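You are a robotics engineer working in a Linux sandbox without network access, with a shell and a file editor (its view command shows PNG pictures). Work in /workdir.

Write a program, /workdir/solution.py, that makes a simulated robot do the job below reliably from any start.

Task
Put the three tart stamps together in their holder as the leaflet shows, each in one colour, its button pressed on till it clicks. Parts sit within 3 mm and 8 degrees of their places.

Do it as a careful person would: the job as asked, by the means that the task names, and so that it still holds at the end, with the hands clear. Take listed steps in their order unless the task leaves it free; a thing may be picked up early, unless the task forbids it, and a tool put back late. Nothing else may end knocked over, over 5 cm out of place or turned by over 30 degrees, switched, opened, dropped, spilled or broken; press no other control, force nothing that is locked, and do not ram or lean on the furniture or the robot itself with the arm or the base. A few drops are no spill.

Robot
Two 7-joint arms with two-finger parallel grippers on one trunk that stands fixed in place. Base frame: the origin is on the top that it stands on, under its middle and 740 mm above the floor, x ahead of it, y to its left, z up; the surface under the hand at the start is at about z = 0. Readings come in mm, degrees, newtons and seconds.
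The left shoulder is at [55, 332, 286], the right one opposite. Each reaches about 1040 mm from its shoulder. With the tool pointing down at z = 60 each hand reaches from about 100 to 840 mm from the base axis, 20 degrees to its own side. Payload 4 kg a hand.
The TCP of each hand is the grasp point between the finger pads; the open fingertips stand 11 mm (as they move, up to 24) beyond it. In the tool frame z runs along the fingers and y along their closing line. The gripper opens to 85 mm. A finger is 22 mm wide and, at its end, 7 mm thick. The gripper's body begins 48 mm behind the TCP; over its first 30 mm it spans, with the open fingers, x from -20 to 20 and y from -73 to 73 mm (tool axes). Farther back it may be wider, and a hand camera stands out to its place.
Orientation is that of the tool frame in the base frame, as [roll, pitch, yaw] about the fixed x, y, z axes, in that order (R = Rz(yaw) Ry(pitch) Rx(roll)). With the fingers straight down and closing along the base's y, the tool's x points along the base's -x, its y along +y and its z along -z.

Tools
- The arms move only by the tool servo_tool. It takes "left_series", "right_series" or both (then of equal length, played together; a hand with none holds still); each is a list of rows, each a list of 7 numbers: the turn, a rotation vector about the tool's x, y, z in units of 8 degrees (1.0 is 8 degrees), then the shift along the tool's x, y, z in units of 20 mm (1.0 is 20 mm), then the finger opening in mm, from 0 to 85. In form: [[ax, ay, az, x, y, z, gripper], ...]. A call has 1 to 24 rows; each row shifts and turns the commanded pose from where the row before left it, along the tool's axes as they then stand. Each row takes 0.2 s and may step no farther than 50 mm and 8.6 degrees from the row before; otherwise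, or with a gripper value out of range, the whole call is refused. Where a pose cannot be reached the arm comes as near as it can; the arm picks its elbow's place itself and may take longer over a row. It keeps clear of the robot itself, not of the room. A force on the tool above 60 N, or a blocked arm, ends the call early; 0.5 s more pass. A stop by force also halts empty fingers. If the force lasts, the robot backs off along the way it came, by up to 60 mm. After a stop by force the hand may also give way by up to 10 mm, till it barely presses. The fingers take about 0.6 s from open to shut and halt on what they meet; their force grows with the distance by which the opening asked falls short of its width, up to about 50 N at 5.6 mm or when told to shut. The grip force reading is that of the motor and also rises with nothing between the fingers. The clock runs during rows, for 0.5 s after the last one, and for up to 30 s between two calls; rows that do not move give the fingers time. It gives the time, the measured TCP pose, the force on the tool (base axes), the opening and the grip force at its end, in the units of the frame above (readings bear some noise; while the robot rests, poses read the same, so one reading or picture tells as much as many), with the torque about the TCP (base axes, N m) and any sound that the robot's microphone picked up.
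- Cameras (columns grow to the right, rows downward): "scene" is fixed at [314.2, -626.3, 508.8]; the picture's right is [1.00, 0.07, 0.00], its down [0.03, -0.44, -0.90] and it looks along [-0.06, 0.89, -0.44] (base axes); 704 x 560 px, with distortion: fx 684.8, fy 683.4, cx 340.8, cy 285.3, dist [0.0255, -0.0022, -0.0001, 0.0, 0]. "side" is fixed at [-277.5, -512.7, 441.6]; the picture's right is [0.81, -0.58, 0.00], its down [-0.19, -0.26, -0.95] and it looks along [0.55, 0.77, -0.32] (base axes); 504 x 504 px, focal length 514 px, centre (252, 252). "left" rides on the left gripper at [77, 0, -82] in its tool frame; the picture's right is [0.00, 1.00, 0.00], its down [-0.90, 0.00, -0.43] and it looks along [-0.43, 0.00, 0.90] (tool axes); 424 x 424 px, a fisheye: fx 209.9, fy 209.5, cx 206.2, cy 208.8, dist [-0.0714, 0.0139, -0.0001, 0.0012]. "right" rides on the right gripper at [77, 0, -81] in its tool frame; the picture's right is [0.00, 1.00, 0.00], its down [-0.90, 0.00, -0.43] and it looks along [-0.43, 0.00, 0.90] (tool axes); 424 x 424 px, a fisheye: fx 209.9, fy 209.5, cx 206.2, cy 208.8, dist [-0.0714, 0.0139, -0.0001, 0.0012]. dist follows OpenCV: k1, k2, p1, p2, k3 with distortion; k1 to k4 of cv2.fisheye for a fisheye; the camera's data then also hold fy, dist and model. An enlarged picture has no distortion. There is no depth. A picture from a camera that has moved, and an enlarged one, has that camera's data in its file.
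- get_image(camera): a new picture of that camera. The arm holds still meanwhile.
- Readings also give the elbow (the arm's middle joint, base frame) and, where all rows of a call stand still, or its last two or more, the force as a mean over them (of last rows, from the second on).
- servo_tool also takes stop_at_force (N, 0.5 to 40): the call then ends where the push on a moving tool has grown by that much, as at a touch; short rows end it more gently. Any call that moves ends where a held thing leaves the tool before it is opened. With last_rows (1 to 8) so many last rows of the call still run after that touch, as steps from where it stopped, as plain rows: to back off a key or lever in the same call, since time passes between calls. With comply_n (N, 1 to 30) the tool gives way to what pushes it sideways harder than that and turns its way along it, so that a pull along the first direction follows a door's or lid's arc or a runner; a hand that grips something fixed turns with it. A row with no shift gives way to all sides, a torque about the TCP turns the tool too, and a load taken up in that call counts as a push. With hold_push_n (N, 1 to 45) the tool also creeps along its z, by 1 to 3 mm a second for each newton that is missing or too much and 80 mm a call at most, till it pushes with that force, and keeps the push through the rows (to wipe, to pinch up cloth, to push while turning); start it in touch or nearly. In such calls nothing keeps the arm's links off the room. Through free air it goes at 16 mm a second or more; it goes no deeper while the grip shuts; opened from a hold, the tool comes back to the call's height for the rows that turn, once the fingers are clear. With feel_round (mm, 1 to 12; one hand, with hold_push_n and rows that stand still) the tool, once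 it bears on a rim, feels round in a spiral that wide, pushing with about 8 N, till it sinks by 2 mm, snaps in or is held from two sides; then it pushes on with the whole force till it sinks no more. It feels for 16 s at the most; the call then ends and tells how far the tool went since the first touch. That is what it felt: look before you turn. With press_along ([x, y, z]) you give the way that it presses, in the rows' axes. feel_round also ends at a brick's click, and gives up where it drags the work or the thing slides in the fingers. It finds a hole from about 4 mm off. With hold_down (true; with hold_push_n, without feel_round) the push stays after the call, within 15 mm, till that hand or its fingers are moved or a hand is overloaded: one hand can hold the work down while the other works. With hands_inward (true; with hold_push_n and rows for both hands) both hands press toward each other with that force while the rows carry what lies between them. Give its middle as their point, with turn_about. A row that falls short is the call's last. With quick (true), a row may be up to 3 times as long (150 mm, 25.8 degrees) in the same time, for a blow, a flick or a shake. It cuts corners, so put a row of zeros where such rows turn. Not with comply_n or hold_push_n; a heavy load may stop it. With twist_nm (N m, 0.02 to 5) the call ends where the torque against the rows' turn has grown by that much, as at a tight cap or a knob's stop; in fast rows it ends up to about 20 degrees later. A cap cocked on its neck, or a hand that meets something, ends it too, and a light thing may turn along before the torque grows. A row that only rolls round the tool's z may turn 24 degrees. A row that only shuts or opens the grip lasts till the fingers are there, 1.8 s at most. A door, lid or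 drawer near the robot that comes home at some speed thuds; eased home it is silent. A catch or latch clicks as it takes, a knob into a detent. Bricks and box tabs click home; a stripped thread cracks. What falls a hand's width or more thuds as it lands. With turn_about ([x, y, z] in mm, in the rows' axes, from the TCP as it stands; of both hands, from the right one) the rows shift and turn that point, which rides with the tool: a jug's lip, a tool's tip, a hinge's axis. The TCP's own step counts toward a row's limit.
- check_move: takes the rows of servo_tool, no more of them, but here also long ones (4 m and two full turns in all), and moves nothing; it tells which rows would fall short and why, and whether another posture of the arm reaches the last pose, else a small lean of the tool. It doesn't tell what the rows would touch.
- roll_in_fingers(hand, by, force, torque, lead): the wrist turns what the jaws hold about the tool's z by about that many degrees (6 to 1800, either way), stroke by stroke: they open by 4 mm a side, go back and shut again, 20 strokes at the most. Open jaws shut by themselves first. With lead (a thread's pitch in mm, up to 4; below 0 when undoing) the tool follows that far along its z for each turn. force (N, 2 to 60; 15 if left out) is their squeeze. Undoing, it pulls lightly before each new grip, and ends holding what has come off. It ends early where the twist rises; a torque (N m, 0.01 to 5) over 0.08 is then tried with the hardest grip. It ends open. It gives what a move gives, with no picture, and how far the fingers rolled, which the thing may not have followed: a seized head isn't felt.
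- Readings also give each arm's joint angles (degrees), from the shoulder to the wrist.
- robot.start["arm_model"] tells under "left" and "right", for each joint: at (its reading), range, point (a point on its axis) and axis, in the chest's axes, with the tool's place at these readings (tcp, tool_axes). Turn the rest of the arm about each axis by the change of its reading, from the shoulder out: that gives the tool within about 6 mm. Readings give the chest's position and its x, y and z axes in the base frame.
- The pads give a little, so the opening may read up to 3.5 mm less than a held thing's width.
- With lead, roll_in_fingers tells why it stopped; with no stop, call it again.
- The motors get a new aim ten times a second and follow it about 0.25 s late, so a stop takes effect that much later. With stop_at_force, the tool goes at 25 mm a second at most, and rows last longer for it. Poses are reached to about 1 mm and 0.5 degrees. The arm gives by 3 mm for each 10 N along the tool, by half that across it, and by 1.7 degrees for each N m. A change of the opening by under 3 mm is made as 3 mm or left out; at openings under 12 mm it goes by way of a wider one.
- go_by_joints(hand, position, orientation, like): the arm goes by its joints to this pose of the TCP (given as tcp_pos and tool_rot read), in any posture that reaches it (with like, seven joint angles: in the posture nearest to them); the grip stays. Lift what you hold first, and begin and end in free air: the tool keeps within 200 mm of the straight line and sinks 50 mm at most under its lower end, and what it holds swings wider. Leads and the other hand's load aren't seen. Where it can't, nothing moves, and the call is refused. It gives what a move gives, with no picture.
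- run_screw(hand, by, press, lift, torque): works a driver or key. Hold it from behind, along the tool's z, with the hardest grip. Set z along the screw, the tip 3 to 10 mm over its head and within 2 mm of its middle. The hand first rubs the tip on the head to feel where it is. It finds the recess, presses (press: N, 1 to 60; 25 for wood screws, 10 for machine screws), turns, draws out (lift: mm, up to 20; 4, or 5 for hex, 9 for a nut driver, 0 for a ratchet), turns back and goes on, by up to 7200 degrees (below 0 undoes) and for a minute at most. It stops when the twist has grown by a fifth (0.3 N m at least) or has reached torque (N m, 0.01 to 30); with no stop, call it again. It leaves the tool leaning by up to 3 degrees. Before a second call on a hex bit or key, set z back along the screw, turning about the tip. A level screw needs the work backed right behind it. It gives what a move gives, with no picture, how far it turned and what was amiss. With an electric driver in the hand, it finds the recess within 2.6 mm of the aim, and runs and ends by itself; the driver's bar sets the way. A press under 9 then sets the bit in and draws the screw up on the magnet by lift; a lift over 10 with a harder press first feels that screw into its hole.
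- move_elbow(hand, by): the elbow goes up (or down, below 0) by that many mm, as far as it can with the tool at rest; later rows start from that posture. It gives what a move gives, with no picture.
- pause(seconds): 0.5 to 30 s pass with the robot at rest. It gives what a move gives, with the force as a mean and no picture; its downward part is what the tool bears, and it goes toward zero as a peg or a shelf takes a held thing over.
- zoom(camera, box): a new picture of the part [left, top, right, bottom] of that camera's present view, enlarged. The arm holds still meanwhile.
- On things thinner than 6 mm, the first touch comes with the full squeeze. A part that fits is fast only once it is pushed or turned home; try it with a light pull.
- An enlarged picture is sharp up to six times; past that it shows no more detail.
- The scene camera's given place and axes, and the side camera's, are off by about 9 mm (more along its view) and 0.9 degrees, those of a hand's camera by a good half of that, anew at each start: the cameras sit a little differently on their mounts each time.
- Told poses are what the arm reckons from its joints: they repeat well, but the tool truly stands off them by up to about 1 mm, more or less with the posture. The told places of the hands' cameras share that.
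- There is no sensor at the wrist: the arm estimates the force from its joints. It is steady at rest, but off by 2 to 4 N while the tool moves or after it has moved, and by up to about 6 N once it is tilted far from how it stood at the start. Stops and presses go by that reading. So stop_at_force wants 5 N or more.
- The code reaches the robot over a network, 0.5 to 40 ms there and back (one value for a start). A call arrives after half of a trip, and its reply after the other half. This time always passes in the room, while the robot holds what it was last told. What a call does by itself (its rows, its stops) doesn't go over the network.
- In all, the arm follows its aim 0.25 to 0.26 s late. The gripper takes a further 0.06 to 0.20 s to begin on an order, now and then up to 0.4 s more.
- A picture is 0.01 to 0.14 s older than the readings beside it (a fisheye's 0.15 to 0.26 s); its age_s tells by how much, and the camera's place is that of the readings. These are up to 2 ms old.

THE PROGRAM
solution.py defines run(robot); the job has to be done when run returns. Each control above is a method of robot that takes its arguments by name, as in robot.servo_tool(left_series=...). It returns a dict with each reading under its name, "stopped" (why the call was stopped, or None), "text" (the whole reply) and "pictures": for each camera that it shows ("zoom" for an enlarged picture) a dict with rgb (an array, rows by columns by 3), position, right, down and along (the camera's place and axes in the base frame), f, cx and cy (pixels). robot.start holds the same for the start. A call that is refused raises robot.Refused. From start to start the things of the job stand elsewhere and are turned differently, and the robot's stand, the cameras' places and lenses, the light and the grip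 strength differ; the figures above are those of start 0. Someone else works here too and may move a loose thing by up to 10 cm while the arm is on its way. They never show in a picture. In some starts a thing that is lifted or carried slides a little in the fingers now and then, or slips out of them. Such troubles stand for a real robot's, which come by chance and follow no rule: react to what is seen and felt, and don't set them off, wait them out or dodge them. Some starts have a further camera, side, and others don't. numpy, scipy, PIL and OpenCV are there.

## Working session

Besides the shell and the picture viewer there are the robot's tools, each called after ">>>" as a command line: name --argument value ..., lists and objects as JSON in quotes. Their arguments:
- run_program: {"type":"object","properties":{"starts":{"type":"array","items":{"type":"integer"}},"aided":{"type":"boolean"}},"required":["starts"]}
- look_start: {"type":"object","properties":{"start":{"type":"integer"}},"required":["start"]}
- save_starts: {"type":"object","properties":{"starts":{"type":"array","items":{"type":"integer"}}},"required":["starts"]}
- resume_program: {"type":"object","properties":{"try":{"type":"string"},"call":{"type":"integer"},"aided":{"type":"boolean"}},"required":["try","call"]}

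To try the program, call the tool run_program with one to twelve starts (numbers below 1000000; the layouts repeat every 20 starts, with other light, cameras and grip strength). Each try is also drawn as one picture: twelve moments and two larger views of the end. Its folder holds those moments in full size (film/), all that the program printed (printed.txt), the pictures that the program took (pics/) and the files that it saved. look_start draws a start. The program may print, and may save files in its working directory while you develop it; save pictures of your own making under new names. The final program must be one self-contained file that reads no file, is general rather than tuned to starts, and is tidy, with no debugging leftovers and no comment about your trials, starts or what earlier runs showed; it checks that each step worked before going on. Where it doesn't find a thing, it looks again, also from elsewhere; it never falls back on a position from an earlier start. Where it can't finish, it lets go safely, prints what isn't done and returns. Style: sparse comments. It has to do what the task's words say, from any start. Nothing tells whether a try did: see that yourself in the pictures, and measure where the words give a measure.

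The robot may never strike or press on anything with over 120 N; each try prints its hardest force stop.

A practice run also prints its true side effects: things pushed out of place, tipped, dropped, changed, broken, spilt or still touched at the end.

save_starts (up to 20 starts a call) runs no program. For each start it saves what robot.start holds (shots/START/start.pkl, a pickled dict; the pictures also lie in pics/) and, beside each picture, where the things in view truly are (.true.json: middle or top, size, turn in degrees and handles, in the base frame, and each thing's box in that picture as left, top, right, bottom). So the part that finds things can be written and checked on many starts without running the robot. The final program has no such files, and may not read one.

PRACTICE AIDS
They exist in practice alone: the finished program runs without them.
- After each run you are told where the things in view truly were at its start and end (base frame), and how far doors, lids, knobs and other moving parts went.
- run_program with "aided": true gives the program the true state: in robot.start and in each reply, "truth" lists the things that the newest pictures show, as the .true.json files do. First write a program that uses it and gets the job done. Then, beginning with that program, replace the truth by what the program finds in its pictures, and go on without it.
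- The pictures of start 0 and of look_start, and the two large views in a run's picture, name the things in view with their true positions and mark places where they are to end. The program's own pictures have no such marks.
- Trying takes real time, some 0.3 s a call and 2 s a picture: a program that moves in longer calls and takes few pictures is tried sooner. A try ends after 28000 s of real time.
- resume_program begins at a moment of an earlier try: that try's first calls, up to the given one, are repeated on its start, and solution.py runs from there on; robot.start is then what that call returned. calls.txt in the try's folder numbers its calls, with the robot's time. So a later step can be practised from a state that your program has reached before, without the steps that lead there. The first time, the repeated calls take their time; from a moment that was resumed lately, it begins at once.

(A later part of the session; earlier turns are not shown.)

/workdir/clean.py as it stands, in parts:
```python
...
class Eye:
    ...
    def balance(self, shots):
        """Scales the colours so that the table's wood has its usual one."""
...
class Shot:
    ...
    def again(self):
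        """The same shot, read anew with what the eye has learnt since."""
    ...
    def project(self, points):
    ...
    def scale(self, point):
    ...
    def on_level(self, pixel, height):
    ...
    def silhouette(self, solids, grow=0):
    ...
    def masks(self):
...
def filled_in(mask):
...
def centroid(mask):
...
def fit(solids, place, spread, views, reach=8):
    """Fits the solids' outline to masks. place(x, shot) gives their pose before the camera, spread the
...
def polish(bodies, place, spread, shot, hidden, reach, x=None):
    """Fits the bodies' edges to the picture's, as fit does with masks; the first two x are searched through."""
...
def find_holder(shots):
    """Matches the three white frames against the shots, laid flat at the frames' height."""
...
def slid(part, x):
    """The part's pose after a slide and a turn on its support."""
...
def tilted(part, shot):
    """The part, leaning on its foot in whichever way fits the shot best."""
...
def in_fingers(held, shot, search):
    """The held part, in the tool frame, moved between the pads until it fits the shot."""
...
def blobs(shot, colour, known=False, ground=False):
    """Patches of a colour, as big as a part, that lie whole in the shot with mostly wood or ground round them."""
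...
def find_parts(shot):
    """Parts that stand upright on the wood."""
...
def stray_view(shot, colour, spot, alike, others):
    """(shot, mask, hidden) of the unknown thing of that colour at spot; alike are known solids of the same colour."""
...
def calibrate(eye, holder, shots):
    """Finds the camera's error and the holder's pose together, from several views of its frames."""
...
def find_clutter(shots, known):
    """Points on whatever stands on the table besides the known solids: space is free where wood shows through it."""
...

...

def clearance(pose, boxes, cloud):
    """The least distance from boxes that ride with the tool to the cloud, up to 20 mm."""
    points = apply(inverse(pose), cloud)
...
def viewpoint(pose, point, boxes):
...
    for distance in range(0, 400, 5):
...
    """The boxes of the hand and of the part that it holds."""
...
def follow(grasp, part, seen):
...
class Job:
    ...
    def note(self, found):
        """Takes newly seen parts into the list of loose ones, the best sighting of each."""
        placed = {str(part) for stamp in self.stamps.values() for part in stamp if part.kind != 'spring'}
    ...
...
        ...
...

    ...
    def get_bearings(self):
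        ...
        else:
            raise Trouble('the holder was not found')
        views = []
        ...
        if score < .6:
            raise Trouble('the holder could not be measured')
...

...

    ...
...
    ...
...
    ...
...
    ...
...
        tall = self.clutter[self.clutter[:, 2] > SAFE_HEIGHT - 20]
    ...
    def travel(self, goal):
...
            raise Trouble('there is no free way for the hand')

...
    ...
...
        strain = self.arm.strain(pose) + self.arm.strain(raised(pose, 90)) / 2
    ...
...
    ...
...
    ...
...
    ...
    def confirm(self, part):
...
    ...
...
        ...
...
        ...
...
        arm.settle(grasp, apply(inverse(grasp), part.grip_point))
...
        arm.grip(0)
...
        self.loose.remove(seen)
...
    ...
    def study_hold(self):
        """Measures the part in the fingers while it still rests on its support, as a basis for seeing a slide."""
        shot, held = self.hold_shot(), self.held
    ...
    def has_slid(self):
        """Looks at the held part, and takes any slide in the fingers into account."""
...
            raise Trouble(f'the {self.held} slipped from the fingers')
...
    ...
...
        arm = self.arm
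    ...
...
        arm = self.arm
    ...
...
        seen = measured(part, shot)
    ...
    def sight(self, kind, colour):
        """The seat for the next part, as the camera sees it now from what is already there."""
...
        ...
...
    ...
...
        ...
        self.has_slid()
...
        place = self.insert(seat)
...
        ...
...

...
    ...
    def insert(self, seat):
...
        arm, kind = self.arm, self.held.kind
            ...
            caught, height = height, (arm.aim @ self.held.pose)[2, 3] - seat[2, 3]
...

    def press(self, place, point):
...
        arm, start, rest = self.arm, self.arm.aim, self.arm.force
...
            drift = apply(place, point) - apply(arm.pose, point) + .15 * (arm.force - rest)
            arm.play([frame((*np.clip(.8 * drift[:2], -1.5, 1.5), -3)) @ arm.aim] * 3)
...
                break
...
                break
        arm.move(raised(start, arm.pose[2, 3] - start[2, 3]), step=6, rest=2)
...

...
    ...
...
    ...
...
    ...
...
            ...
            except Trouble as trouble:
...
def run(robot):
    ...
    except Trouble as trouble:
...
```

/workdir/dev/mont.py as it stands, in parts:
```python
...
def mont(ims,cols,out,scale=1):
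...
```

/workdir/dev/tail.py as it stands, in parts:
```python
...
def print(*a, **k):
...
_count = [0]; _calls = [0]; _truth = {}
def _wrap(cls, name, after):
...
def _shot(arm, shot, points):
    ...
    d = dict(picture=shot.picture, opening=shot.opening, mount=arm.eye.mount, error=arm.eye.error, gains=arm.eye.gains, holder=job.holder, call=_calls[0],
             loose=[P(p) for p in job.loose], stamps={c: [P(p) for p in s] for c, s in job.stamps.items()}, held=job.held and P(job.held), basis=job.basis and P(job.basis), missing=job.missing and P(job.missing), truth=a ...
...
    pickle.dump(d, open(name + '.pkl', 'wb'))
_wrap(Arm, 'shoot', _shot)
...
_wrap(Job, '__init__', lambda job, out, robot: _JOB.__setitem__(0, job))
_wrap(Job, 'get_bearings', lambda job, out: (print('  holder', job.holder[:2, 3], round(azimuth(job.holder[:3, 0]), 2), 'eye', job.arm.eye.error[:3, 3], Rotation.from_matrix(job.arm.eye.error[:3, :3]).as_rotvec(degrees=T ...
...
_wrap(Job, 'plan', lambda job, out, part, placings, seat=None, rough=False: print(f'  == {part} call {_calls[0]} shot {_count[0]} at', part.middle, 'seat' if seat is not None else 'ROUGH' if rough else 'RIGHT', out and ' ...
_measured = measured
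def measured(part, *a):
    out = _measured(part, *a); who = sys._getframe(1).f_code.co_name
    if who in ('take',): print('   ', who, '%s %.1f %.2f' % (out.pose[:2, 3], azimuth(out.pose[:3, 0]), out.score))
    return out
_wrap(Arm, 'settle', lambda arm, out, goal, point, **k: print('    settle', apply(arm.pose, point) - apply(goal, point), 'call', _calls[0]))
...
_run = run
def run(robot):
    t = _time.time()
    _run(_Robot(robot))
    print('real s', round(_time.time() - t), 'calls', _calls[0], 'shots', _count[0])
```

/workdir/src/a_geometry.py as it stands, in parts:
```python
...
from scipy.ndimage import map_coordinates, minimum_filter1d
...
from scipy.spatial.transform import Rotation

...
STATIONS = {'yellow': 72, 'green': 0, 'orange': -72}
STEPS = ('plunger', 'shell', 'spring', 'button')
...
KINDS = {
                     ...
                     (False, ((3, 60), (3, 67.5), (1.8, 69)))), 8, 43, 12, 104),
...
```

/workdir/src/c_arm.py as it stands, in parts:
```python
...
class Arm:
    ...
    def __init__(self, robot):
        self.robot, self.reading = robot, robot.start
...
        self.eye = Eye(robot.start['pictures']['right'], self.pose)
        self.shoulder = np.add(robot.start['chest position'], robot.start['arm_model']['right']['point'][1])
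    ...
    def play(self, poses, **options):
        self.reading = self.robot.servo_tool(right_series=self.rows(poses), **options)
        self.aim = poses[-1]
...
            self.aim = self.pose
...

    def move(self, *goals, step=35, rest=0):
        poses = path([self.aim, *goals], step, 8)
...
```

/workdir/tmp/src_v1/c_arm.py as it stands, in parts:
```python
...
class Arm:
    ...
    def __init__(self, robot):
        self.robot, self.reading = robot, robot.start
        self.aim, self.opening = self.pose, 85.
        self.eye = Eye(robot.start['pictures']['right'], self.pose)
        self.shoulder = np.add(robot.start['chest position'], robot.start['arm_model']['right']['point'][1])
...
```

```bash
cd /workdir && grep -c "def locate" src/b_vision.py && cat > src/d_job.py <<'EOF'


SAFE_HEIGHT = 104
CARRY_GAP = 15
# Camera stations (x, y, heading) from which the table is looked over.
SURVEYS = (((200, -150, 90), (420, 20, 90), (400, 320, 90), (220, 200, 90)),
           ((260, -60, 50), (380, 150, 50), (260, 280, 70), (180, 120, 130), (400, -200, 90), (330, -330, 45)))
MAST_BRACKET = np.mgrid[0:73:8, -30:31:10, 76:113:12].reshape(3, -1).T
LEANS = (0, 10, 20, 30, 40, 50, 58, -10, -20, -30, -38, -48)
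# Height over its seat at which a part is still free, and the most at which it counts as in.
HOVER = {'plunger': 9, 'shell': 48, 'spring': 35, 'button': 13}
ENTERED = {'plunger': 3, 'shell': 2, 'spring': 6, 'button': 4.5}
# Offsets that are tried one after another where a part catches.
WIGGLES = [np.zeros(3)] + [rot('z', first + angle)[0] * radius for radius, first in ((1.2, 0), (2, 30), (2.6, 0))
                           for angle in (0, 120, 240, 60, 180, 300)]

Plan = namedtuple('Plan', 'part grasp width place')


def clearance(pose, boxes, cloud):
    """The least distance from boxes that ride with the tool to the cloud, up to 20 mm."""
    points = apply(inverse(pose), cloud)
    points = points[((points > boxes.min((0, 1)) - 20) & (points < boxes.max((0, 1)) + 20)).all(1)][:, None]
    gaps = np.maximum(np.maximum(boxes[:, 0] - points, points - boxes[:, 1]), 0)
    return np.sqrt((gaps ** 2).sum(2).min(initial=400))


def lowest(pose, boxes):
    return pose[2, 3] + (boxes * pose[2, :3]).min(1).sum(1).min()


def aloft(pose, boxes):
    return raised(pose, max(0, SAFE_HEIGHT - lowest(pose, boxes)))


def viewpoint(pose, point, boxes):
    """A pose turned like pose from which the camera sees point past the fingers."""
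    for distance in range(0, 400, 5):
        view = frame(point, pose[:3, :3]) @ frame(-np.array([35, 0, 115]) - distance * np.array([-.21, 0, .98]))
        if lowest(view, boxes) >= SAFE_HEIGHT:
            break
    return view


def laden(held, width):
    """The boxes of the hand and of the part that it holds."""
    return np.concatenate([hand_boxes(width), [[held.points.min(0), held.points.max(0)]]])


def skimming(way, boxes, cloud):
    """The way, sunk as low as the things under it allow."""
    poses, drops = [way[0], *path(way, 18, 7)], []
    for pose in poses:
        needed, drop = min(CARRY_GAP, clearance(pose, boxes, cloud)), 0
        while lowest(pose, boxes) - drop > CARRY_GAP + 5 and clearance(raised(pose, -drop - 5), boxes, cloud) >= needed:
            drop += 5
        drops.append(drop)
    return [raised(pose, -drop) for pose, drop in zip(poses, minimum_filter1d(drops, 3))]


def grasp_pose(point, width, heading, lean, depth):
    """The fingertips pass point by depth; near the table they take it with their lower corner."""
    sine, cosine, room = abs(np.sin(np.radians(lean))), np.cos(np.radians(lean)), point[2] - 3.2
    corner = np.clip((11 * sine + 3 * cosine - room) / max(sine, .1), 0, 7)
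    depth = min(depth, (room - (11 - corner) * sine) / cosine)
    return tool(point, heading, lean) @ frame((np.sign(lean) * corner, 0, depth - fingertip(width)))


def grasps(part, rough):
    """(awkwardness, pose, width) of the ways to take a part: across its axis, or if rough in any way."""
    kind, standing = KINDS[part.kind], not 15 < part.tilt < 165
    if rough or standing and not (part.kind == 'shell' and part.sides):
        headings = range(0, 360, 15)
    elif standing:
        headings = azimuth(part.pose[:3, 1]) + np.arange(0, 360, 360 / part.sides)
    else:
        headings = azimuth(part.axis) + np.array([0, 180])
    for heading in headings:
        ahead, across, _ = rot('z', heading).T
        span = (part.points - part.middle) @ across
        width = np.ptp(span) if rough or part.kind == 'shell' and not standing else kind.width
        if rough:
            points = [part.middle + across * (span.max() + span.min()) / 2 + ahead * shift for shift in (0, 8, -8)]
        else:
            points = [part.grip_point + part.axis * shift for shift in ((0,) if standing else (0, 5))]
        for (rank, point), lean, depth in product(enumerate(points), LEANS, (10, 3, -2)):
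            awkward = 2 * (abs(lean - 5) / 12) ** 2 + 4 * (10 - depth) + 5 * rank
            yield awkward, grasp_pose(point, width, heading, lean, depth), width


def seatings(held, seat):
    for yaw in np.arange(0, 360, 360 / (held.sides or 18)):
        yield 0, seat @ frame(turn=rot('z', yaw)) @ inverse(held.pose)


def set_downs(held, width, leans, spots):
    """(awkwardness, pose) of the ways to put the held part on a free spot; leans have an awkwardness each."""
    for awkward, lean in leans:
        if not -55 < lean < 70:
            continue
        pose = tool((0, 0, 0), 0, lean)
        part = held.at(pose @ held.pose)
        foot = part.points[:, 2].min()
        gap = max(0, foot - lowest(pose, hand_boxes(width)[:6]) + 3)
        for spot, heading in product(spots if gap < 4 else (), range(-40, 180, 20)):
            turn = rot('z', heading)
            # A part on its side is best left pointing the way from which it can be stood up.
            askew = abs(wrapped(azimuth(turn @ part.axis) - 60)) / 6 * (part.tilt > 15)
            yield (awkward + 10 * gap + askew,
                   frame((*(spot - turn @ part.middle)[:2], gap - foot), turn) @ pose)


def rightings(held):
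    """(awkwardness, lean) that leave the held part upright, or else on its side."""
    upright, lying = np.degrees(np.arctan2(held.axis[0], -held.axis[2])), KINDS[held.kind].lying_tilt
    return [(awkward, wrapped(upright + way * tilt)) for way in (1, -1)
            for awkward, tilt in ((0, 0), (25, 9), (250, lying), (275, lying + 12))]


def follow(grasp, part, seen):
    """The grasp, moved along with the part; it turns with it only where that matters."""
    turn = azimuth(seen.pose[:3, :3] @ part.pose[0, :3])
    if part.tilt < 15:
        turn = wrapped(turn, 360 / part.sides) if part.kind == 'shell' and part.sides else 0
    return frame(seen.grip_point, rot('z', turn)) @ frame(-part.grip_point) @ grasp


def squared(held):
    """The part as the closing pads leave it: centred between them, its axis along them."""
    axis = held.axis * (1, 0, 1) / np.hypot(*held.axis[::2])
    straighten = about(held.grip_point, nudge((0, 0, 0), np.degrees(np.cross(held.axis, axis))))
    return held.at(frame((0, -held.grip_point[1], 0)) @ straighten @ held.pose)


class Job:
    def __init__(self, robot):
        self.arm = Arm(robot)
        self.holder = None
        self.loose = []
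        self.stamps = {colour: [] for colour in STATIONS}
        self.survey, self.known, self.clutter = [], [], MAST_BRACKET
        self.held = self.basis = self.origin = None
        self.missing = None
        self.bias = np.zeros(3)

    # What is where

    def seat(self, kind, colour):
        return self.holder @ frame((0, STATIONS[colour], KINDS[kind].seat))

    def seated(self, kind, colour):
        return Part(kind, 'steel' if kind == 'spring' else colour, self.seat(kind, colour))

    def parts(self):
        return self.loose + [part for stamp in self.stamps.values() for part in stamp]

    def cloud(self, without=None):
        board = np.mgrid[-36:37:6, -112:113:7, 12:13].reshape(3, -1).T
        rims = [resampled([*loop, loop[0]], 5) for loop in (solid[len(solid) // 2:] for solid in FRAMES)]
        parts = [apply(part.pose, surface_of(part.kind, part.colour)) for part in self.parts() if part is not without]
        return np.vstack([self.clutter, apply(self.holder, np.vstack([board, *rims])), *parts])

    def note(self, found):
        """Takes newly seen parts into the list of loose ones, the best sighting of each."""
        placed = {str(part) for stamp in self.stamps.values() for part in stamp if part.kind != 'spring'}
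        for part in sorted(found, key=lambda part: part.score):
            if str(part) not in placed:
                self.loose = [old for old in self.loose if np.linalg.norm(old.middle - part.middle) > 12
                              and (str(old) != str(part) or part.kind == 'spring')] + [part]

    def lose(self, part, why):
        self.loose = [other for other in self.loose if other is not part]
        self.missing = part
        raise Trouble(f'the {part} {why}')

    def map_clutter(self, shots, parts):
        self.survey += shots
        self.known += [solid for part in parts for solid in part.placed]
        self.clutter = np.vstack([find_clutter(self.survey, [apply(self.holder, BOARD), *self.known]), MAST_BRACKET])

    def look_round(self, stations):
        arm, shots = self.arm, []
        for x, y, heading in stations:
            pose = tool((0, 0, 0), heading, 25)
            pose = frame((x, y, 430) - (pose @ arm.eye.mount)[:3, 3]) @ pose
            if self.go_high(pose):
                for left in (-15, -315):
                    tile = corners((-110, left, 0), (240, left + 330, 0)) @ rot('z', heading).T + (x, y, 0)
                    shots.append(arm.shoot(tile))
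        return shots

    def get_bearings(self):
        arm, shots = self.arm, []
        for stations in SURVEYS:
            shots += self.look_round(stations)
            arm.eye.balance(shots)
            shots = [shot.again() for shot in shots]
            holder = find_holder(shots)
            if holder is not None:
                break
        else:
            raise Trouble('the holder was not found')
        views = []
        for heading, lean, height in ((100, 22, 190), (160, 0, 150), (70, -12, 170), (10, 18, 140), (-20, 0, 210)):
            pose = tool(apply(holder, (0, 0, height)), heading, lean) @ frame((-30, 0, 0))
            if arm.reaches([pose]):
                arm.move(pose, rest=3)
                views.append(arm.shoot(apply(holder, BOARD)))
        for _ in range(2):
            holder, score = calibrate(arm.eye, holder, [view.again() for view in views])
        if score < .6:
            raise Trouble('the holder could not be measured')
        self.holder, shots = holder, [shot.again() for shot in shots]
        self.note([part for shot in shots for part in find_parts(shot)])
        self.map_clutter(shots, self.loose)

    # Looking for a part that is not where it was

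    def viewpoints(self, point, leans, back=0):
        boxes = self.boxes()
        views = [viewpoint(tool(point, heading, lean), point, boxes) @ frame((.21 * back, 0, -back))
                 for heading in range(-40, 181, 20) for lean in leans]
        return [view for view in views if self.arm.strain(view) < 40 and clearance(view, boxes, self.clutter) > 12]

    def visit(self, views):
        """Goes to the first of the views that can be reached, and takes those tried off the list."""
        while views:
            route = self.route(views.pop(0))
            if route:
                self.arm.move(*route, rest=3)
                return True
        return False

    def alike(self, colour):
        fittings = [apply(self.holder, solid) for solid in FRAMES + SCREWS] if colour == 'steel' else []
        return fittings + [solid for part in self.parts() if part.colour == colour for solid in part.placed]

    def examine(self, wanted, spot):
        """Looks at spot from several sides; gives the part if that is what lies there."""
        arm, views, rays = self.arm, [], [np.array([0, 0, -1])]
        poses = self.viewpoints(spot, (-25, -10, 20, 50))
        others = [solid for part in self.parts() for solid in part.placed]

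        def sameness(pose):
            ray = spot - (pose @ arm.eye.mount)[:3, 3]
            return max(ray @ other for other in rays) / np.linalg.norm(ray) + arm.strain(pose) / 300

        for _ in range(5):
            poses.sort(key=sameness)
            if len(views) == 4 or not self.visit(poses):
                break
            shot = arm.shoot(disc(spot, 28 + wanted.height / 2, (0, spot[2] + wanted.height)))
            rays.append(shot.ray(shot.project(spot)))
            view = stray_view(shot, wanted.colour, spot, self.alike(wanted.colour), others)
            if view[1].sum() > 40 * shot.scale(spot) ** 2:
                views.append(view)
            elif len(rays) > 2 and not views:
                break
        if len(views) < 2:
            return None
        part = locate(wanted, views)
        print('    examine', part.middle.round(1), round(part.tilt), round(azimuth(part.axis)), round(part.score, 2), len(views))
        if part.score < .6:
            return None
        self.map_clutter([view[0] for view in views], [part])
        return part

    def search(self, wanted, near):
        """Looks for the part round near, if that is known, and then all over the table."""
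        arm, tried = self.arm, []
        for stations in ([None] if near is not None else []) + list(SURVEYS):
            if stations:
                shots = self.look_round(stations)
                self.survey += shots
            elif self.visit(sorted(self.viewpoints(near * (1, 1, 0), (10, 25), 150), key=arm.strain)):
                shots = [arm.shoot(disc(near, 170, (0,)))]
            else:
                continue
            ground = [apply(self.holder, BOARD)] + [solid for part in self.parts() for solid in part.placed]
            spots = [shot.on_level(centroid(blob), 15) for shot in shots for blob, _ in blobs(
                shot, wanted.colour, shot.silhouette(self.alike(wanted.colour), 4), shot.silhouette(ground))]
            spots.sort(key=lambda spot: np.linalg.norm(spot - (self.holder[:3, 3] if near is None else near))
                       + 200 * (np.linalg.norm(self.clutter - spot, axis=1).min() < 20))
            for spot in spots:
                if len(tried) < 8 and all(np.linalg.norm(spot - other) > 25 for other in tried):
                    tried.append(spot)
                    part = self.examine(wanted, spot)
                    if part is not None:
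                        self.note([part])
                        return True
        return False

    # Moving about

    def boxes(self):
        return laden(self.held, self.arm.width) if self.held else hand_boxes(self.arm.opening)

    def ways(self, start, goal, boxes):
        """Ways from over start to over goal that pass above the parts and keep clear of tall things."""
        tall = self.clutter[self.clutter[:, 2] > SAFE_HEIGHT - 20]
        ends = aloft(start, boxes), aloft(goal, boxes)
        hub = [aloft(frame(apply(self.holder, (0, 0, 150)), end[:3, :3]), boxes) for end in ends]
        needed = min(12, *(clearance(end, boxes, tall) - 1 for end in ends))
        for between in ([], hub[:1], hub[1:], hub):
            way = [ends[0], *between, ends[1]]
            if all(clearance(pose, boxes, tall) >= needed for pose in path(way, 20, 10)):
                yield way

    def route(self, goal):
        for way in self.ways(self.arm.aim, goal, self.boxes()):
            if self.arm.reaches([*way, goal]):
                return [*way, goal]
        return None

    def travel(self, goal):
        if not self.visit([goal]):
            raise Trouble('there is no free way for the hand')

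    def carry(self, goal):
        """Takes the held part to goal, low over the table."""
        route = self.route(goal)
        if not route:
            raise Trouble(f'there is no free way for the {self.held}')
        way = skimming(route[:-1], self.boxes(), self.cloud())
        self.arm.move(way[0], step=10)
        self.arm.move(*way[1:], goal, step=20, rest=2)

    def go_high(self, pose):
        arm = self.arm
        if self.holder is not None and arm.aim[2, 3] < 280:
            self.travel(tool(apply(self.holder, (0, 0, 300)), heading_of(pose), 10))
        way = [raised(arm.aim, max(0, 300 - arm.aim[2, 3])), pose]
        if not arm.reaches(way):
            return False
        arm.move(*way, rest=3)
        return True

    # Planning

    def cost(self, pose, width, cloud):
        """How awkward it is to open or shut the fingers at pose."""
        strain = self.arm.strain(pose) + self.arm.strain(raised(pose, 90)) / 2
        boxes = hand_boxes(min(width + 13, 85))
        if strain == np.inf or lowest(pose, boxes[6:]) < 8:
            return np.inf
        gap = clearance(pose, boxes, cloud)
        return strain + 150 / (gap - 1.5) if gap > 2 else np.inf

    def plan(self, part, placings, seat=None, rough=False):
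        """The best way to take the part and put it in one of the poses that placings(held, grasp, width) gives."""
        arm, cloud, known, options = self.arm, self.cloud(without=part), {}, []
        cloud = cloud[cloud[:, 2] > np.linalg.norm(cloud[:, None, :2] - [part.middle[:2], self.holder[:2, 3]],
                                                   axis=2).min(1) - 400]
        twins = [part]
        if part.kind == 'spring' and part.tilt > 15:
            twins.append(part.at(part.pose @ nudge((0, 0, part.height), (180, 0, 0))))
        ways = [(awkward + self.cost(grasp, width, cloud), twin, grasp, width)
                for twin in twins for awkward, grasp, width in grasps(twin, rough)]
        for cost, twin, grasp, width in sorted(ways, key=lambda way: way[0])[:100 if rough else None]:
            if cost == np.inf:
                break
            for awkward, place in placings(twin.at(inverse(grasp) @ twin.pose), grasp, width):
                key = round(heading_of(place) / 8), round(lean_of(place) / 3), *np.round(place[:3, 3] / (25, 25, 4))
                if key not in known:
                    known[key] = self.cost(place, width, cloud)
                turn = abs(heading_of(place) - heading_of(grasp))
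                options.append((cost + awkward + known[key] + turn / 30, Plan(twin, grasp, width, place)))
        refused = []
        for cost, plan in sorted(options, key=lambda option: option[0]):
            if cost == np.inf or len(refused) > 60:
                break
            if not any(np.allclose(pose[:3, :3], end[:3, :3], atol=.06) and np.allclose(pose, end, atol=15)
                       for pose in refused for end in (plan.grasp, plan.place)):
                fault = self.fault(plan, seat, cloud)
                if fault is None:
                    part.pose = plan.part.pose
                    return plan._replace(part=part)
                refused.append(fault)
        return None

    def fault(self, plan, seat, cloud):
        """The end of the plan that the arm cannot get to, if any."""
        arm, (part, grasp, width, place) = self.arm, plan
        empty, full = hand_boxes(min(width + 14, 85)), laden(part.at(inverse(grasp) @ part.pose), width)
        ends = [(grasp, viewpoint(grasp, part.middle, empty)),
                (place, aloft(place, empty) if seat is None else viewpoint(place, seat[:3, 3], empty))]
        for end, view in ends:
            way = next(self.ways(arm.aim, view, empty), None)
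            shaft = [view, *path([end, aloft(end, empty)], 15, 10)]
            if way is None or min(clearance(pose, empty, cloud) for pose in shaft) < 2 \
                    or not arm.reaches([*way, aloft(end, empty), end]):
                return end
        fetch, bring = next(self.ways(arm.aim, grasp, empty), None), next(self.ways(grasp, place, full), None)
        return None if fetch and bring and arm.reaches([*fetch, grasp, *bring, place]) else place

    def plan_seating(self, part, seat):
        return self.plan(part, lambda held, grasp, width: seatings(held, seat), seat) if part.tilt < 12 else None

    def plan_righting(self, part):
        """A way to stand the part on a free spot, or to get it nearer to that."""
        low = self.cloud(without=part)
        grid = np.mgrid[160:460:20, -140:340:20, 0:1].reshape(3, -1).T
        room = KDTree(low[low[:, 2] < 40, :2]).query(grid[:, :2])[0]
        spots = []
        for spot in grid[np.argsort(np.linalg.norm(grid - part.middle, axis=1) / 12 - np.minimum(room, 75))]:
            if len(spots) < 4 and all(np.linalg.norm(spot - other) > 70 for other in spots):
                spots.append(spot)
        return self.plan(part, lambda held, grasp, width: set_downs(held, width, rightings(held), spots)) \
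            or self.plan(part, lambda held, grasp, width: set_downs(held, width, [(0, lean_of(grasp))], spots), rough=True)

    # Taking

    def confirm(self, part):
        """The part as it lies now, seen from the present viewpoint."""
        shot = self.arm.shoot(disc(part.middle, 80, (0, 30)))
        found = find_parts(shot) if part.tilt < 12 else []
        near = [other for other in found if str(other) == str(part) and np.linalg.norm(other.middle - part.middle) < 10]
        seen = max((measured(guess, shot) for guess in [part, *near]), key=lambda guess: guess.score)
        if seen.score < .28:
            self.lose(part, 'is not where it was')
        self.loose = [other for other in self.loose if other is not part]
        self.note([other for other in found if other.score > .85 and other not in near])
        self.note([seen])
        return seen

    def take(self, plan):
        arm = self.arm
        arm.opening = min(plan.width + 14, 85)
        self.travel(viewpoint(plan.grasp, plan.part.middle, self.boxes()))
        seen = self.confirm(plan.part)
        grasp = follow(plan.grasp, plan.part, seen)
        if clearance(grasp, self.boxes(), self.cloud(without=seen)) < .5:
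            raise Trouble(f'something is in the way beside the {seen}')
        over = raised(grasp, seen.points[:, 2].max() + 8 - lowest(grasp, self.boxes()[:6]))
        arm.move(aloft(raised(over, 10), self.boxes()), raised(over, 10), step=14)
        arm.move(over, step=4, rest=3)
        part = measured(seen, arm.shoot(np.vstack([seen.points + way for way in corners((-8, -8, 0), (8, 8, 0))])))
        if part.score < .22:
            self.lose(seen, 'is not where it was')
        grasp = follow(grasp, seen, part)
        arm.move(raised(grasp, over[2, 3] - grasp[2, 3]), step=4)
        if arm.lower(raised(grasp, 2)) and arm.pose[2, 3] > grasp[2, 3] + 3:
            self.lose(seen, 'could not be reached by the fingers')
        arm.settle(grasp, apply(inverse(grasp), part.grip_point))
        held = part.at(inverse(arm.pose) @ part.pose)
        arm.grip(0)
        if arm.width < 4 or part.tilt < 12 and abs(arm.width - plan.width) > 2.5:
            self.lose(seen, f'was not gripped (the opening reads {arm.width:.1f} mm)')
        self.loose.remove(seen)
        self.held, self.origin = squared(held) if abs(held.axis[1]) < .3 else held, grasp

    def hold_shot(self):
        points = apply(self.arm.pose, self.held.points)
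        return self.arm.shoot(np.vstack([points + way for way in corners((-3, -3, -14), (3, 3, 4))]))

    def study_hold(self):
        """Measures the part in the fingers while it still rests on its support, as a basis for seeing a slide."""
        shot, held = self.hold_shot(), self.held
        resting = held.at(shot.tool @ held.pose)
        x, score = polish(held.bodies, lambda x, shot: inverse(shot.camera) @ slid(resting, x), (1, 1, 3), shot,
                          shot.hand, 2 * shot.scale(resting.middle))
        print('    study', x.round(2), round(score, 2))
        if score > .3:
            self.held = held.at(inverse(shot.tool) @ slid(resting, x))
        self.basis = in_fingers(self.held, shot, False)

    def has_slid(self):
        """Looks at the held part, and takes any slide in the fingers into account."""
        if self.arm.width < 4:
            raise Trouble(f'the {self.held} slipped from the fingers')
        now = in_fingers(self.basis, self.hold_shot(), True)
        if not now.sides:
            now.pose = now.pose @ nudge((0, 0, 0), (0, 0, -azimuth((inverse(self.basis.pose) @ now.pose)[:3, 0])))
        moved = np.abs(now.points - self.basis.points).max()
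        print('    hold', (now.middle - self.basis.middle).round(2), round(moved, 2), round(self.basis.score, 2), round(now.score, 2))
        if moved < 1.2 or now.score < .3:
            return False
        self.held, self.basis = self.held.at(now.pose @ inverse(self.basis.pose) @ self.held.pose), now
        return True

    def release(self):
        """Opens the fingers and rises; the part counts as missing until it is seen again."""
        arm = self.arm
        if self.held:
            self.missing, self.held = self.held.at(arm.pose @ self.held.pose), None
        if arm.opening < arm.width + 5:
            arm.grip(max(arm.width, 8) + 13)
        arm.move(aloft(raised(arm.aim, 20), self.boxes()), step=10)

    def set_down(self, place):
        self.carry(raised(place, CARRY_GAP))
        self.arm.lower(raised(place, -1), 2)
        self.release()

    def let_go(self):
        """Puts a held part back where it was taken, or failing that down where it is."""
        arm = self.arm
        if self.held and arm.width > 4 and 'left the tool' not in (arm.reading['stopped'] or ''):
            try:
                return self.set_down(self.origin)
            except Trouble:
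                arm.lower(raised(arm.aim, -lowest(arm.aim, self.boxes())))
        self.release()

    # Placing

    def station_shot(self, colour):
        middle = self.seat('plunger', colour)[:3, 3]
        return self.arm.shoot(np.vstack([disc(middle, 38, (12, 45)), disc(middle, 16, (95,))]))

    def in_place(self, part, colour, shot):
        """The part as the shot shows it on its seat, or None."""
        seen = measured(part, shot)
        tilt = tilted(seen, shot).tilt if part.kind == 'plunger' else 0
        off = np.linalg.norm((seen.pose - self.seat(part.kind, colour))[:3, 3])
        print('    placed', (seen.pose[:2, 3] - self.seat(part.kind, colour)[:2, 3]).round(2), round(tilt, 1), round(seen.score, 2))
        return seen if seen.score > .34 and off < 4 and tilt < 3.5 else None

    def sight(self, kind, colour):
        """The seat for the next part, as the camera sees it now from what is already there."""
        shot, seat, stamp = self.station_shot(colour), self.seat(kind, colour), self.stamps[colour]
        if not stamp:
            solids = [FRAMES[list(STATIONS).index(colour)] - (0, STATIONS[colour], KINDS[kind].seat)]
            x, _ = fit(solids, lambda x, shot: inverse(shot.camera) @ seat @ nudge((x[0], x[1], 0), (0, 0, x[2])),
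                       (1.5, 1.5, 2), [(shot, filled_in(shot.masks['white']), shot.hand)], 12)
            return seat @ nudge((x[0], x[1], 0), (0, 0, x[2]))
        base = self.in_place(stamp[-1], colour, shot)
        if base is None:
            self.lose(stamp.pop(), 'is no longer in place')
        if base.kind == 'spring':
            base = measured(stamp[-2], shot, shot.silhouette([disc(seat[:3, 3], 7, (50, 81))], 3))
        return raised(base.pose, seat[2, 3] - base.pose[2, 3])

    def fit_part(self, plan, colour):
        arm, kind = self.arm, plan.part.kind
        arm.opening = plan.width + 14
        self.travel(viewpoint(plan.place, self.seat(kind, colour)[:3, 3], self.boxes()))
        seat = self.sight(kind, colour)
        self.take(plan)
        self.study_hold()
        yaw = azimuth((inverse(seat) @ plan.place @ self.held.pose)[:3, 0])
        seat = seat @ frame(turn=rot('z', yaw - wrapped(yaw, 360 / self.held.sides) if self.held.sides else yaw))
        self.carry(raised(seat @ inverse(self.held.pose), HOVER[kind] + 10))
        self.has_slid()
        place = self.insert(seat)
        snapped = kind == 'button' and self.press(place, self.held.pose[:3, 3])
        self.release()
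        self.travel(viewpoint(arm.aim, seat[:3, 3], self.boxes()))
        if not self.accept(self.missing.at(seat), colour, snapped):
            raise Trouble(f'the {plan.part} is not on its seat')

    def accept(self, part, colour, snapped):
        """Counts the part as fitted if it is seen on its seat and, for a button, has snapped on."""
        part = self.in_place(part, colour, self.station_shot(colour))
        if part is None or part.kind == 'button' and not snapped and not self.press_on_top(part):
            return False
        self.stamps[colour].append(part)
        self.missing = None
        return True

    def insert(self, seat):
        """Lowers the part onto seat, feeling round where it catches, and gives the tool's pose for it."""
        arm, kind = self.arm, self.held.kind
        height, caught, wiggles = HOVER[kind], -np.inf, list(WIGGLES)
        for _ in range(len(WIGGLES) + 3):
            shift = self.bias + wiggles[0]
            place = frame(shift) @ seat @ inverse(self.held.pose)
            arm.settle(raised(place, height), self.held.pose[:3, 3])
            if height < 14 or not arm.lower(raised(place, 9), 2):
                arm.lower(raised(place, -3), 1)
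            height = (arm.pose @ self.held.pose)[2, 3] - seat[2, 3]
            print('    touch', True, round(height, 2), shift[:2].round(1), (arm.pose @ self.held.pose)[:2, 3] - seat[:2, 3], arm.force)
            if height < ENTERED[kind]:
                self.bias = (self.bias + shift) / 2
                return place
            arm.move(raised(place, height + 3), step=3, rest=2)
            if abs(height - caught) < 3 or not self.has_slid():
                wiggles = wiggles[1:] + wiggles[:1]
            caught, height = height, (arm.aim @ self.held.pose)[2, 3] - seat[2, 3]
        raise Trouble(f'the {self.held} would not go on')

    def press(self, place, point):
        """Presses straight down, making up for the arm's sideways give; tells whether the button snapped."""
        arm, start, rest = self.arm, self.arm.aim, self.arm.force
        while not arm.snapped and not arm.reading['stopped'] or arm.aim is start:
            drift = apply(place, point) - apply(arm.pose, point) + .15 * (arm.force - rest)
            arm.play([frame((*np.clip(.8 * drift[:2], -1.5, 1.5), -3)) @ arm.aim] * 3)
            print('      press', (apply(arm.pose, point) - apply(place, point)).round(1), arm.force, arm.snapped)
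            if arm.force[2] > 52 or arm.pose[2, 3] < place[2, 3] - 6 or arm.aim[2, 3] < place[2, 3] - 42:
                break
        snapped, arm.snapped = arm.snapped, False
        if arm.reading['stopped']:
            arm.aim = arm.pose
        arm.move(raised(start, arm.pose[2, 3] - start[2, 3]), step=6, rest=2)
        return snapped

    def press_on_top(self, button):
        arm, cloud, tip = self.arm, self.cloud(), np.array([0, 0, fingertip(0)])
        poses = [tool(apply(button.pose, (0, 0, button.height)), heading, 0) @ frame(-tip) for heading in range(0, 180, 15)]
        place = min(poses, key=lambda pose: self.cost(pose, 0, cloud))
        arm.grip(0)
        self.travel(raised(place, 15))
        arm.settle(raised(place, 12), tip)
        snapped = arm.lower(raised(place, -4), 1) and self.press(place, tip)
        self.release()
        return snapped

    # The job

    def to_do(self):
        return [(kind, colour) for rank, kind in enumerate(STEPS) for colour, stamp in self.stamps.items()
                if len(stamp) <= rank]

    def find_again(self, part):
        """Looks first on the seat that the part was nearest to, then round about."""
        for kind, colour in self.to_do():
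            seated = self.seated(kind, colour)
            if str(seated) == str(part) and STEPS[len(self.stamps[colour])] == kind \
                    and np.linalg.norm((seated.middle - part.middle)[:2]) < 15 \
                    and self.visit(sorted(self.viewpoints(seated.pose[:3, 3], (0, 10)), key=self.arm.strain)) \
                    and self.accept(seated, colour, False):
                return
        self.missing = None
        self.search(part, part.middle)

    def advance(self, kind, colour):
        """Does the next thing toward fitting that part; tells whether there was any."""
        if self.missing:
            self.find_again(self.missing)
            return True
        seated = self.seated(kind, colour)
        wanted = sorted((part for part in self.loose if str(part) == str(seated)),
                        key=lambda part: np.linalg.norm(part.middle - self.holder[:3, 3]))
        for part in wanted:
            plan = self.plan_seating(part, seated.pose)
            if plan:
                self.fit_part(plan, colour)
                return True
        for part in wanted:
            plan = self.plan_righting(part)
            if plan:
                self.take(plan)
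                self.set_down(plan.place)
                return True
        self.loose = [part for part in self.loose if part not in wanted]
        return self.search(seated, wanted[0].middle if wanted else None)

    def work(self):
        rounds = Counter()
        while self.to_do():
            step = self.to_do()[0]
            rounds[step] += 1
            try:
                if rounds[step] > 16 or not self.advance(*step):
                    return
            except Trouble as trouble:
                print(f'Trouble: {trouble}')
                self.let_go()


def run(robot):
    park_left(robot)
    job = Job(robot)
    try:
        job.get_bearings()
        job.work()
        job.go_high(tool((280, 0, 320), 90, 10))
    except Trouble as trouble:
        print(f'Stopped: {trouble}')
    left = ', '.join(f'{kind} of the {colour} stamp' for kind, colour in job.to_do())
    print(f'Not done: {left}' if left else 'All three stamps are put together.')
EOF
python3 - <<'EOF'
s=open('/workdir/src/a_geometry.py').read()
s=s.replace("from scipy.spatial.transform","from scipy.spatial import KDTree\nfrom scipy.spatial.transform")
open('/workdir/src/a_geometry.py','w').write(s)
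s=open('/workdir/src/c_arm.py').read()
s=s.replace("        self.aim, self.opening = self.pose, 85.\n","        self.aim, self.opening, self.snapped = self.pose, 85., False\n")
s=s.replace("""        self.aim = poses[-1]

""","""        self.aim = poses[-1]
        self.snapped |= any('snap' in line or 'click' in line for line in self.reading['text'].splitlines()
                            if line.startswith('heard'))
        if 'left the tool' in (self.reading['stopped'] or ''):
            self.aim = self.pose
            raise Trouble('the part slipped from the fingers')

""")
open('/workdir/src/c_arm.py','w').write(s)
s=open('/workdir/src/d_job.py').read()
s=s.replace("        place = self.insert(seat)\n","        arm.snapped = False\n        place = self.insert(seat)\n")
s=s.replace("        while not arm.snapped and not arm.reading['stopped'] or arm.aim is start:\n","        while not arm.snapped:\n")
s=s.replace("""            if arm.force[2] > 52 or arm.pose[2, 3] < place[2, 3] - 6 or arm.aim[2, 3] < place[2, 3] - 42:
                break
        snapped, arm.snapped = arm.snapped, False
        if arm.reading['stopped']:
            arm.aim = arm.pose
        arm.move(raised(start, arm.pose[2, 3] - start[2, 3]), step=6, rest=2)
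        return snapped
""","""            if arm.reading['stopped']:
                arm.aim = arm.pose
                break
            if arm.force[2] > 52 or arm.pose[2, 3] < place[2, 3] - 6 or arm.aim[2, 3] < place[2, 3] - 42:
                break
        arm.move(raised(start, arm.pose[2, 3] - start[2, 3]), step=6, rest=2)
        return arm.snapped
""")
s=s.replace("""        arm.grip(0)
        self.travel(raised(place, 15))
""","""        arm.grip(0)
        arm.snapped = False
        self.travel(raised(place, 15))
""")
open('/workdir/src/d_job.py','w').write(s)

s=open('/workdir/dev/tail.py').read()
a=s.index("_wrap(Job, 'take_stock'"); b=s.index("_measured = measured")
s=s[:a]+'''_wrap(Job, 'get_bearings', lambda job, out: (print('  holder', job.holder[:2, 3], round(azimuth(job.holder[:3, 0]), 2), 'eye', job.arm.eye.error[:3, 3], Rotation.from_matrix(job.arm.eye.error[:3, :3]).as_rotvec(degrees=True)),
      print('  stock', [(str(p), p.pose[:2, 3].round().tolist(), round(float(p.score), 2)) for p in job.loose], len(job.clutter)), len(job.loose) != 12 and print('  !! parts found', len(job.loose))))
_wrap(Job, 'plan', lambda job, out, part, placings, seat=None, rough=False: print(f'  == {part} call {_calls[0]} shot {_count[0]} at', part.middle, 'seat' if seat is not None else 'ROUGH' if rough else 'RIGHT', out and 'heading %.0f -> %.0f lean %.0f -> %.0f z %.0f' % (heading_of(out.grasp), heading_of(out.place), lean_of(out.grasp), lean_of(out.place), out.grasp[2, 3])))
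'''+s[b:]
s=s.replace("if who in ('confirm', 'take'):","if who in ('take',):")
s=s.replace("_run = run\n","""_wrap(Job, 'confirm', lambda job, out, part: print('    confirm', '%s %.1f %.2f' % (out.middle, azimuth(out.pose[:3, 0]), out.score)))
DROPS = {}
exec(_DROPS_SRC) if '_DROPS_SRC' in globals() else None
_run = run
""").replace("""DROPS = {}
exec(_DROPS_SRC) if '_DROPS_SRC' in globals() else None
""","")
s=s.replace("basis=job.basis and P(job.basis)","basis=job.basis and P(job.basis), missing=job.missing and P(job.missing)")
s=s.replace("    pickle.dump(d,","    if who == 'examine': f = sys._getframe(2).f_locals; d.update(spot=f['spot'], wanted=P(f['wanted']))\n    pickle.dump(d,")
open('/workdir/dev/tail.py','w').write(s)
EOF
cat > build.sh <<'EOF'
#!/bin/sh
cd /workdir && cat src/a_geometry.py src/b_vision.py src/c_arm.py src/d_job.py > clean.py && cp clean.py solution.py
[ "$1" = clean ] || cat dev/tail.py >> solution.py
[ "$1" = drops ] && cat dev/drops.py >> solution.py
python3 -c "import ast;ast.parse(open('/workdir/solution.py').read())"
EOF
./build.sh; python3 -m pyflakes clean.py 2>&1 | head; wc -l clean.py; cd tmp; cat > t12.py <<'EOF'
from rp import *
ims=[]
d,_=L(files('014_start40')[26]); s=_
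d2,s2=L(files('015_start47')[80]); p=[Part(*p) for p in d2['loose'] if p[0]=='button'][0]; m=measured(p,s2); print('47',m.middle,m.score)
for run,n in (('015_start58',29),('015_start58',31),('015_start58',24)):
    d,s=L(files(run)[n]); b=Part(*d['basis']); t0=time.time(); now=in_fingers(b,s,True); h=now.at(s.tool@now.pose)
    T=min([t for t in d['truth'] if h.kind in t['name']],key=lambda t:np.linalg.norm(t['centre']-h.middle))
    print(n,h.middle-T['centre'],wrapped(azimuth(h.pose[:3,0])-T['yaw'],30),now.score,time.time()-t0)
    ims.append(draw(s,h.placed))
for run,n in (('013_start43',8),('015_start58',11),('014_start56',10),('015_start47',9),('015_start52',8)):
    d,s=L(files(run)[n]); ims.append(draw(s,[apply(L(files(run)[13])[0]['holder'],q) for q in SCREWS],paint(s)))
mont(ims,4,'/workdir/tmp/a.png',.8)
EOF
python3 t12.py
```

```text
1
python3.13: No module named pyflakes
1495 clean.py
47 [118.12 -20.67  10.25] 0.4608308788092907
29 [-1.8   0.6   1.41] 0.6476928629255667 0.5971812297625595 1.380394697189331
31 [-3.07  1.02  2.62] 0.6336488302475516 0.5775456799681856 1.380861759185791
24 [-2.49  1.56  2.64] 0.8861901103385605 0.6067690561056761 1.396306037902832
```

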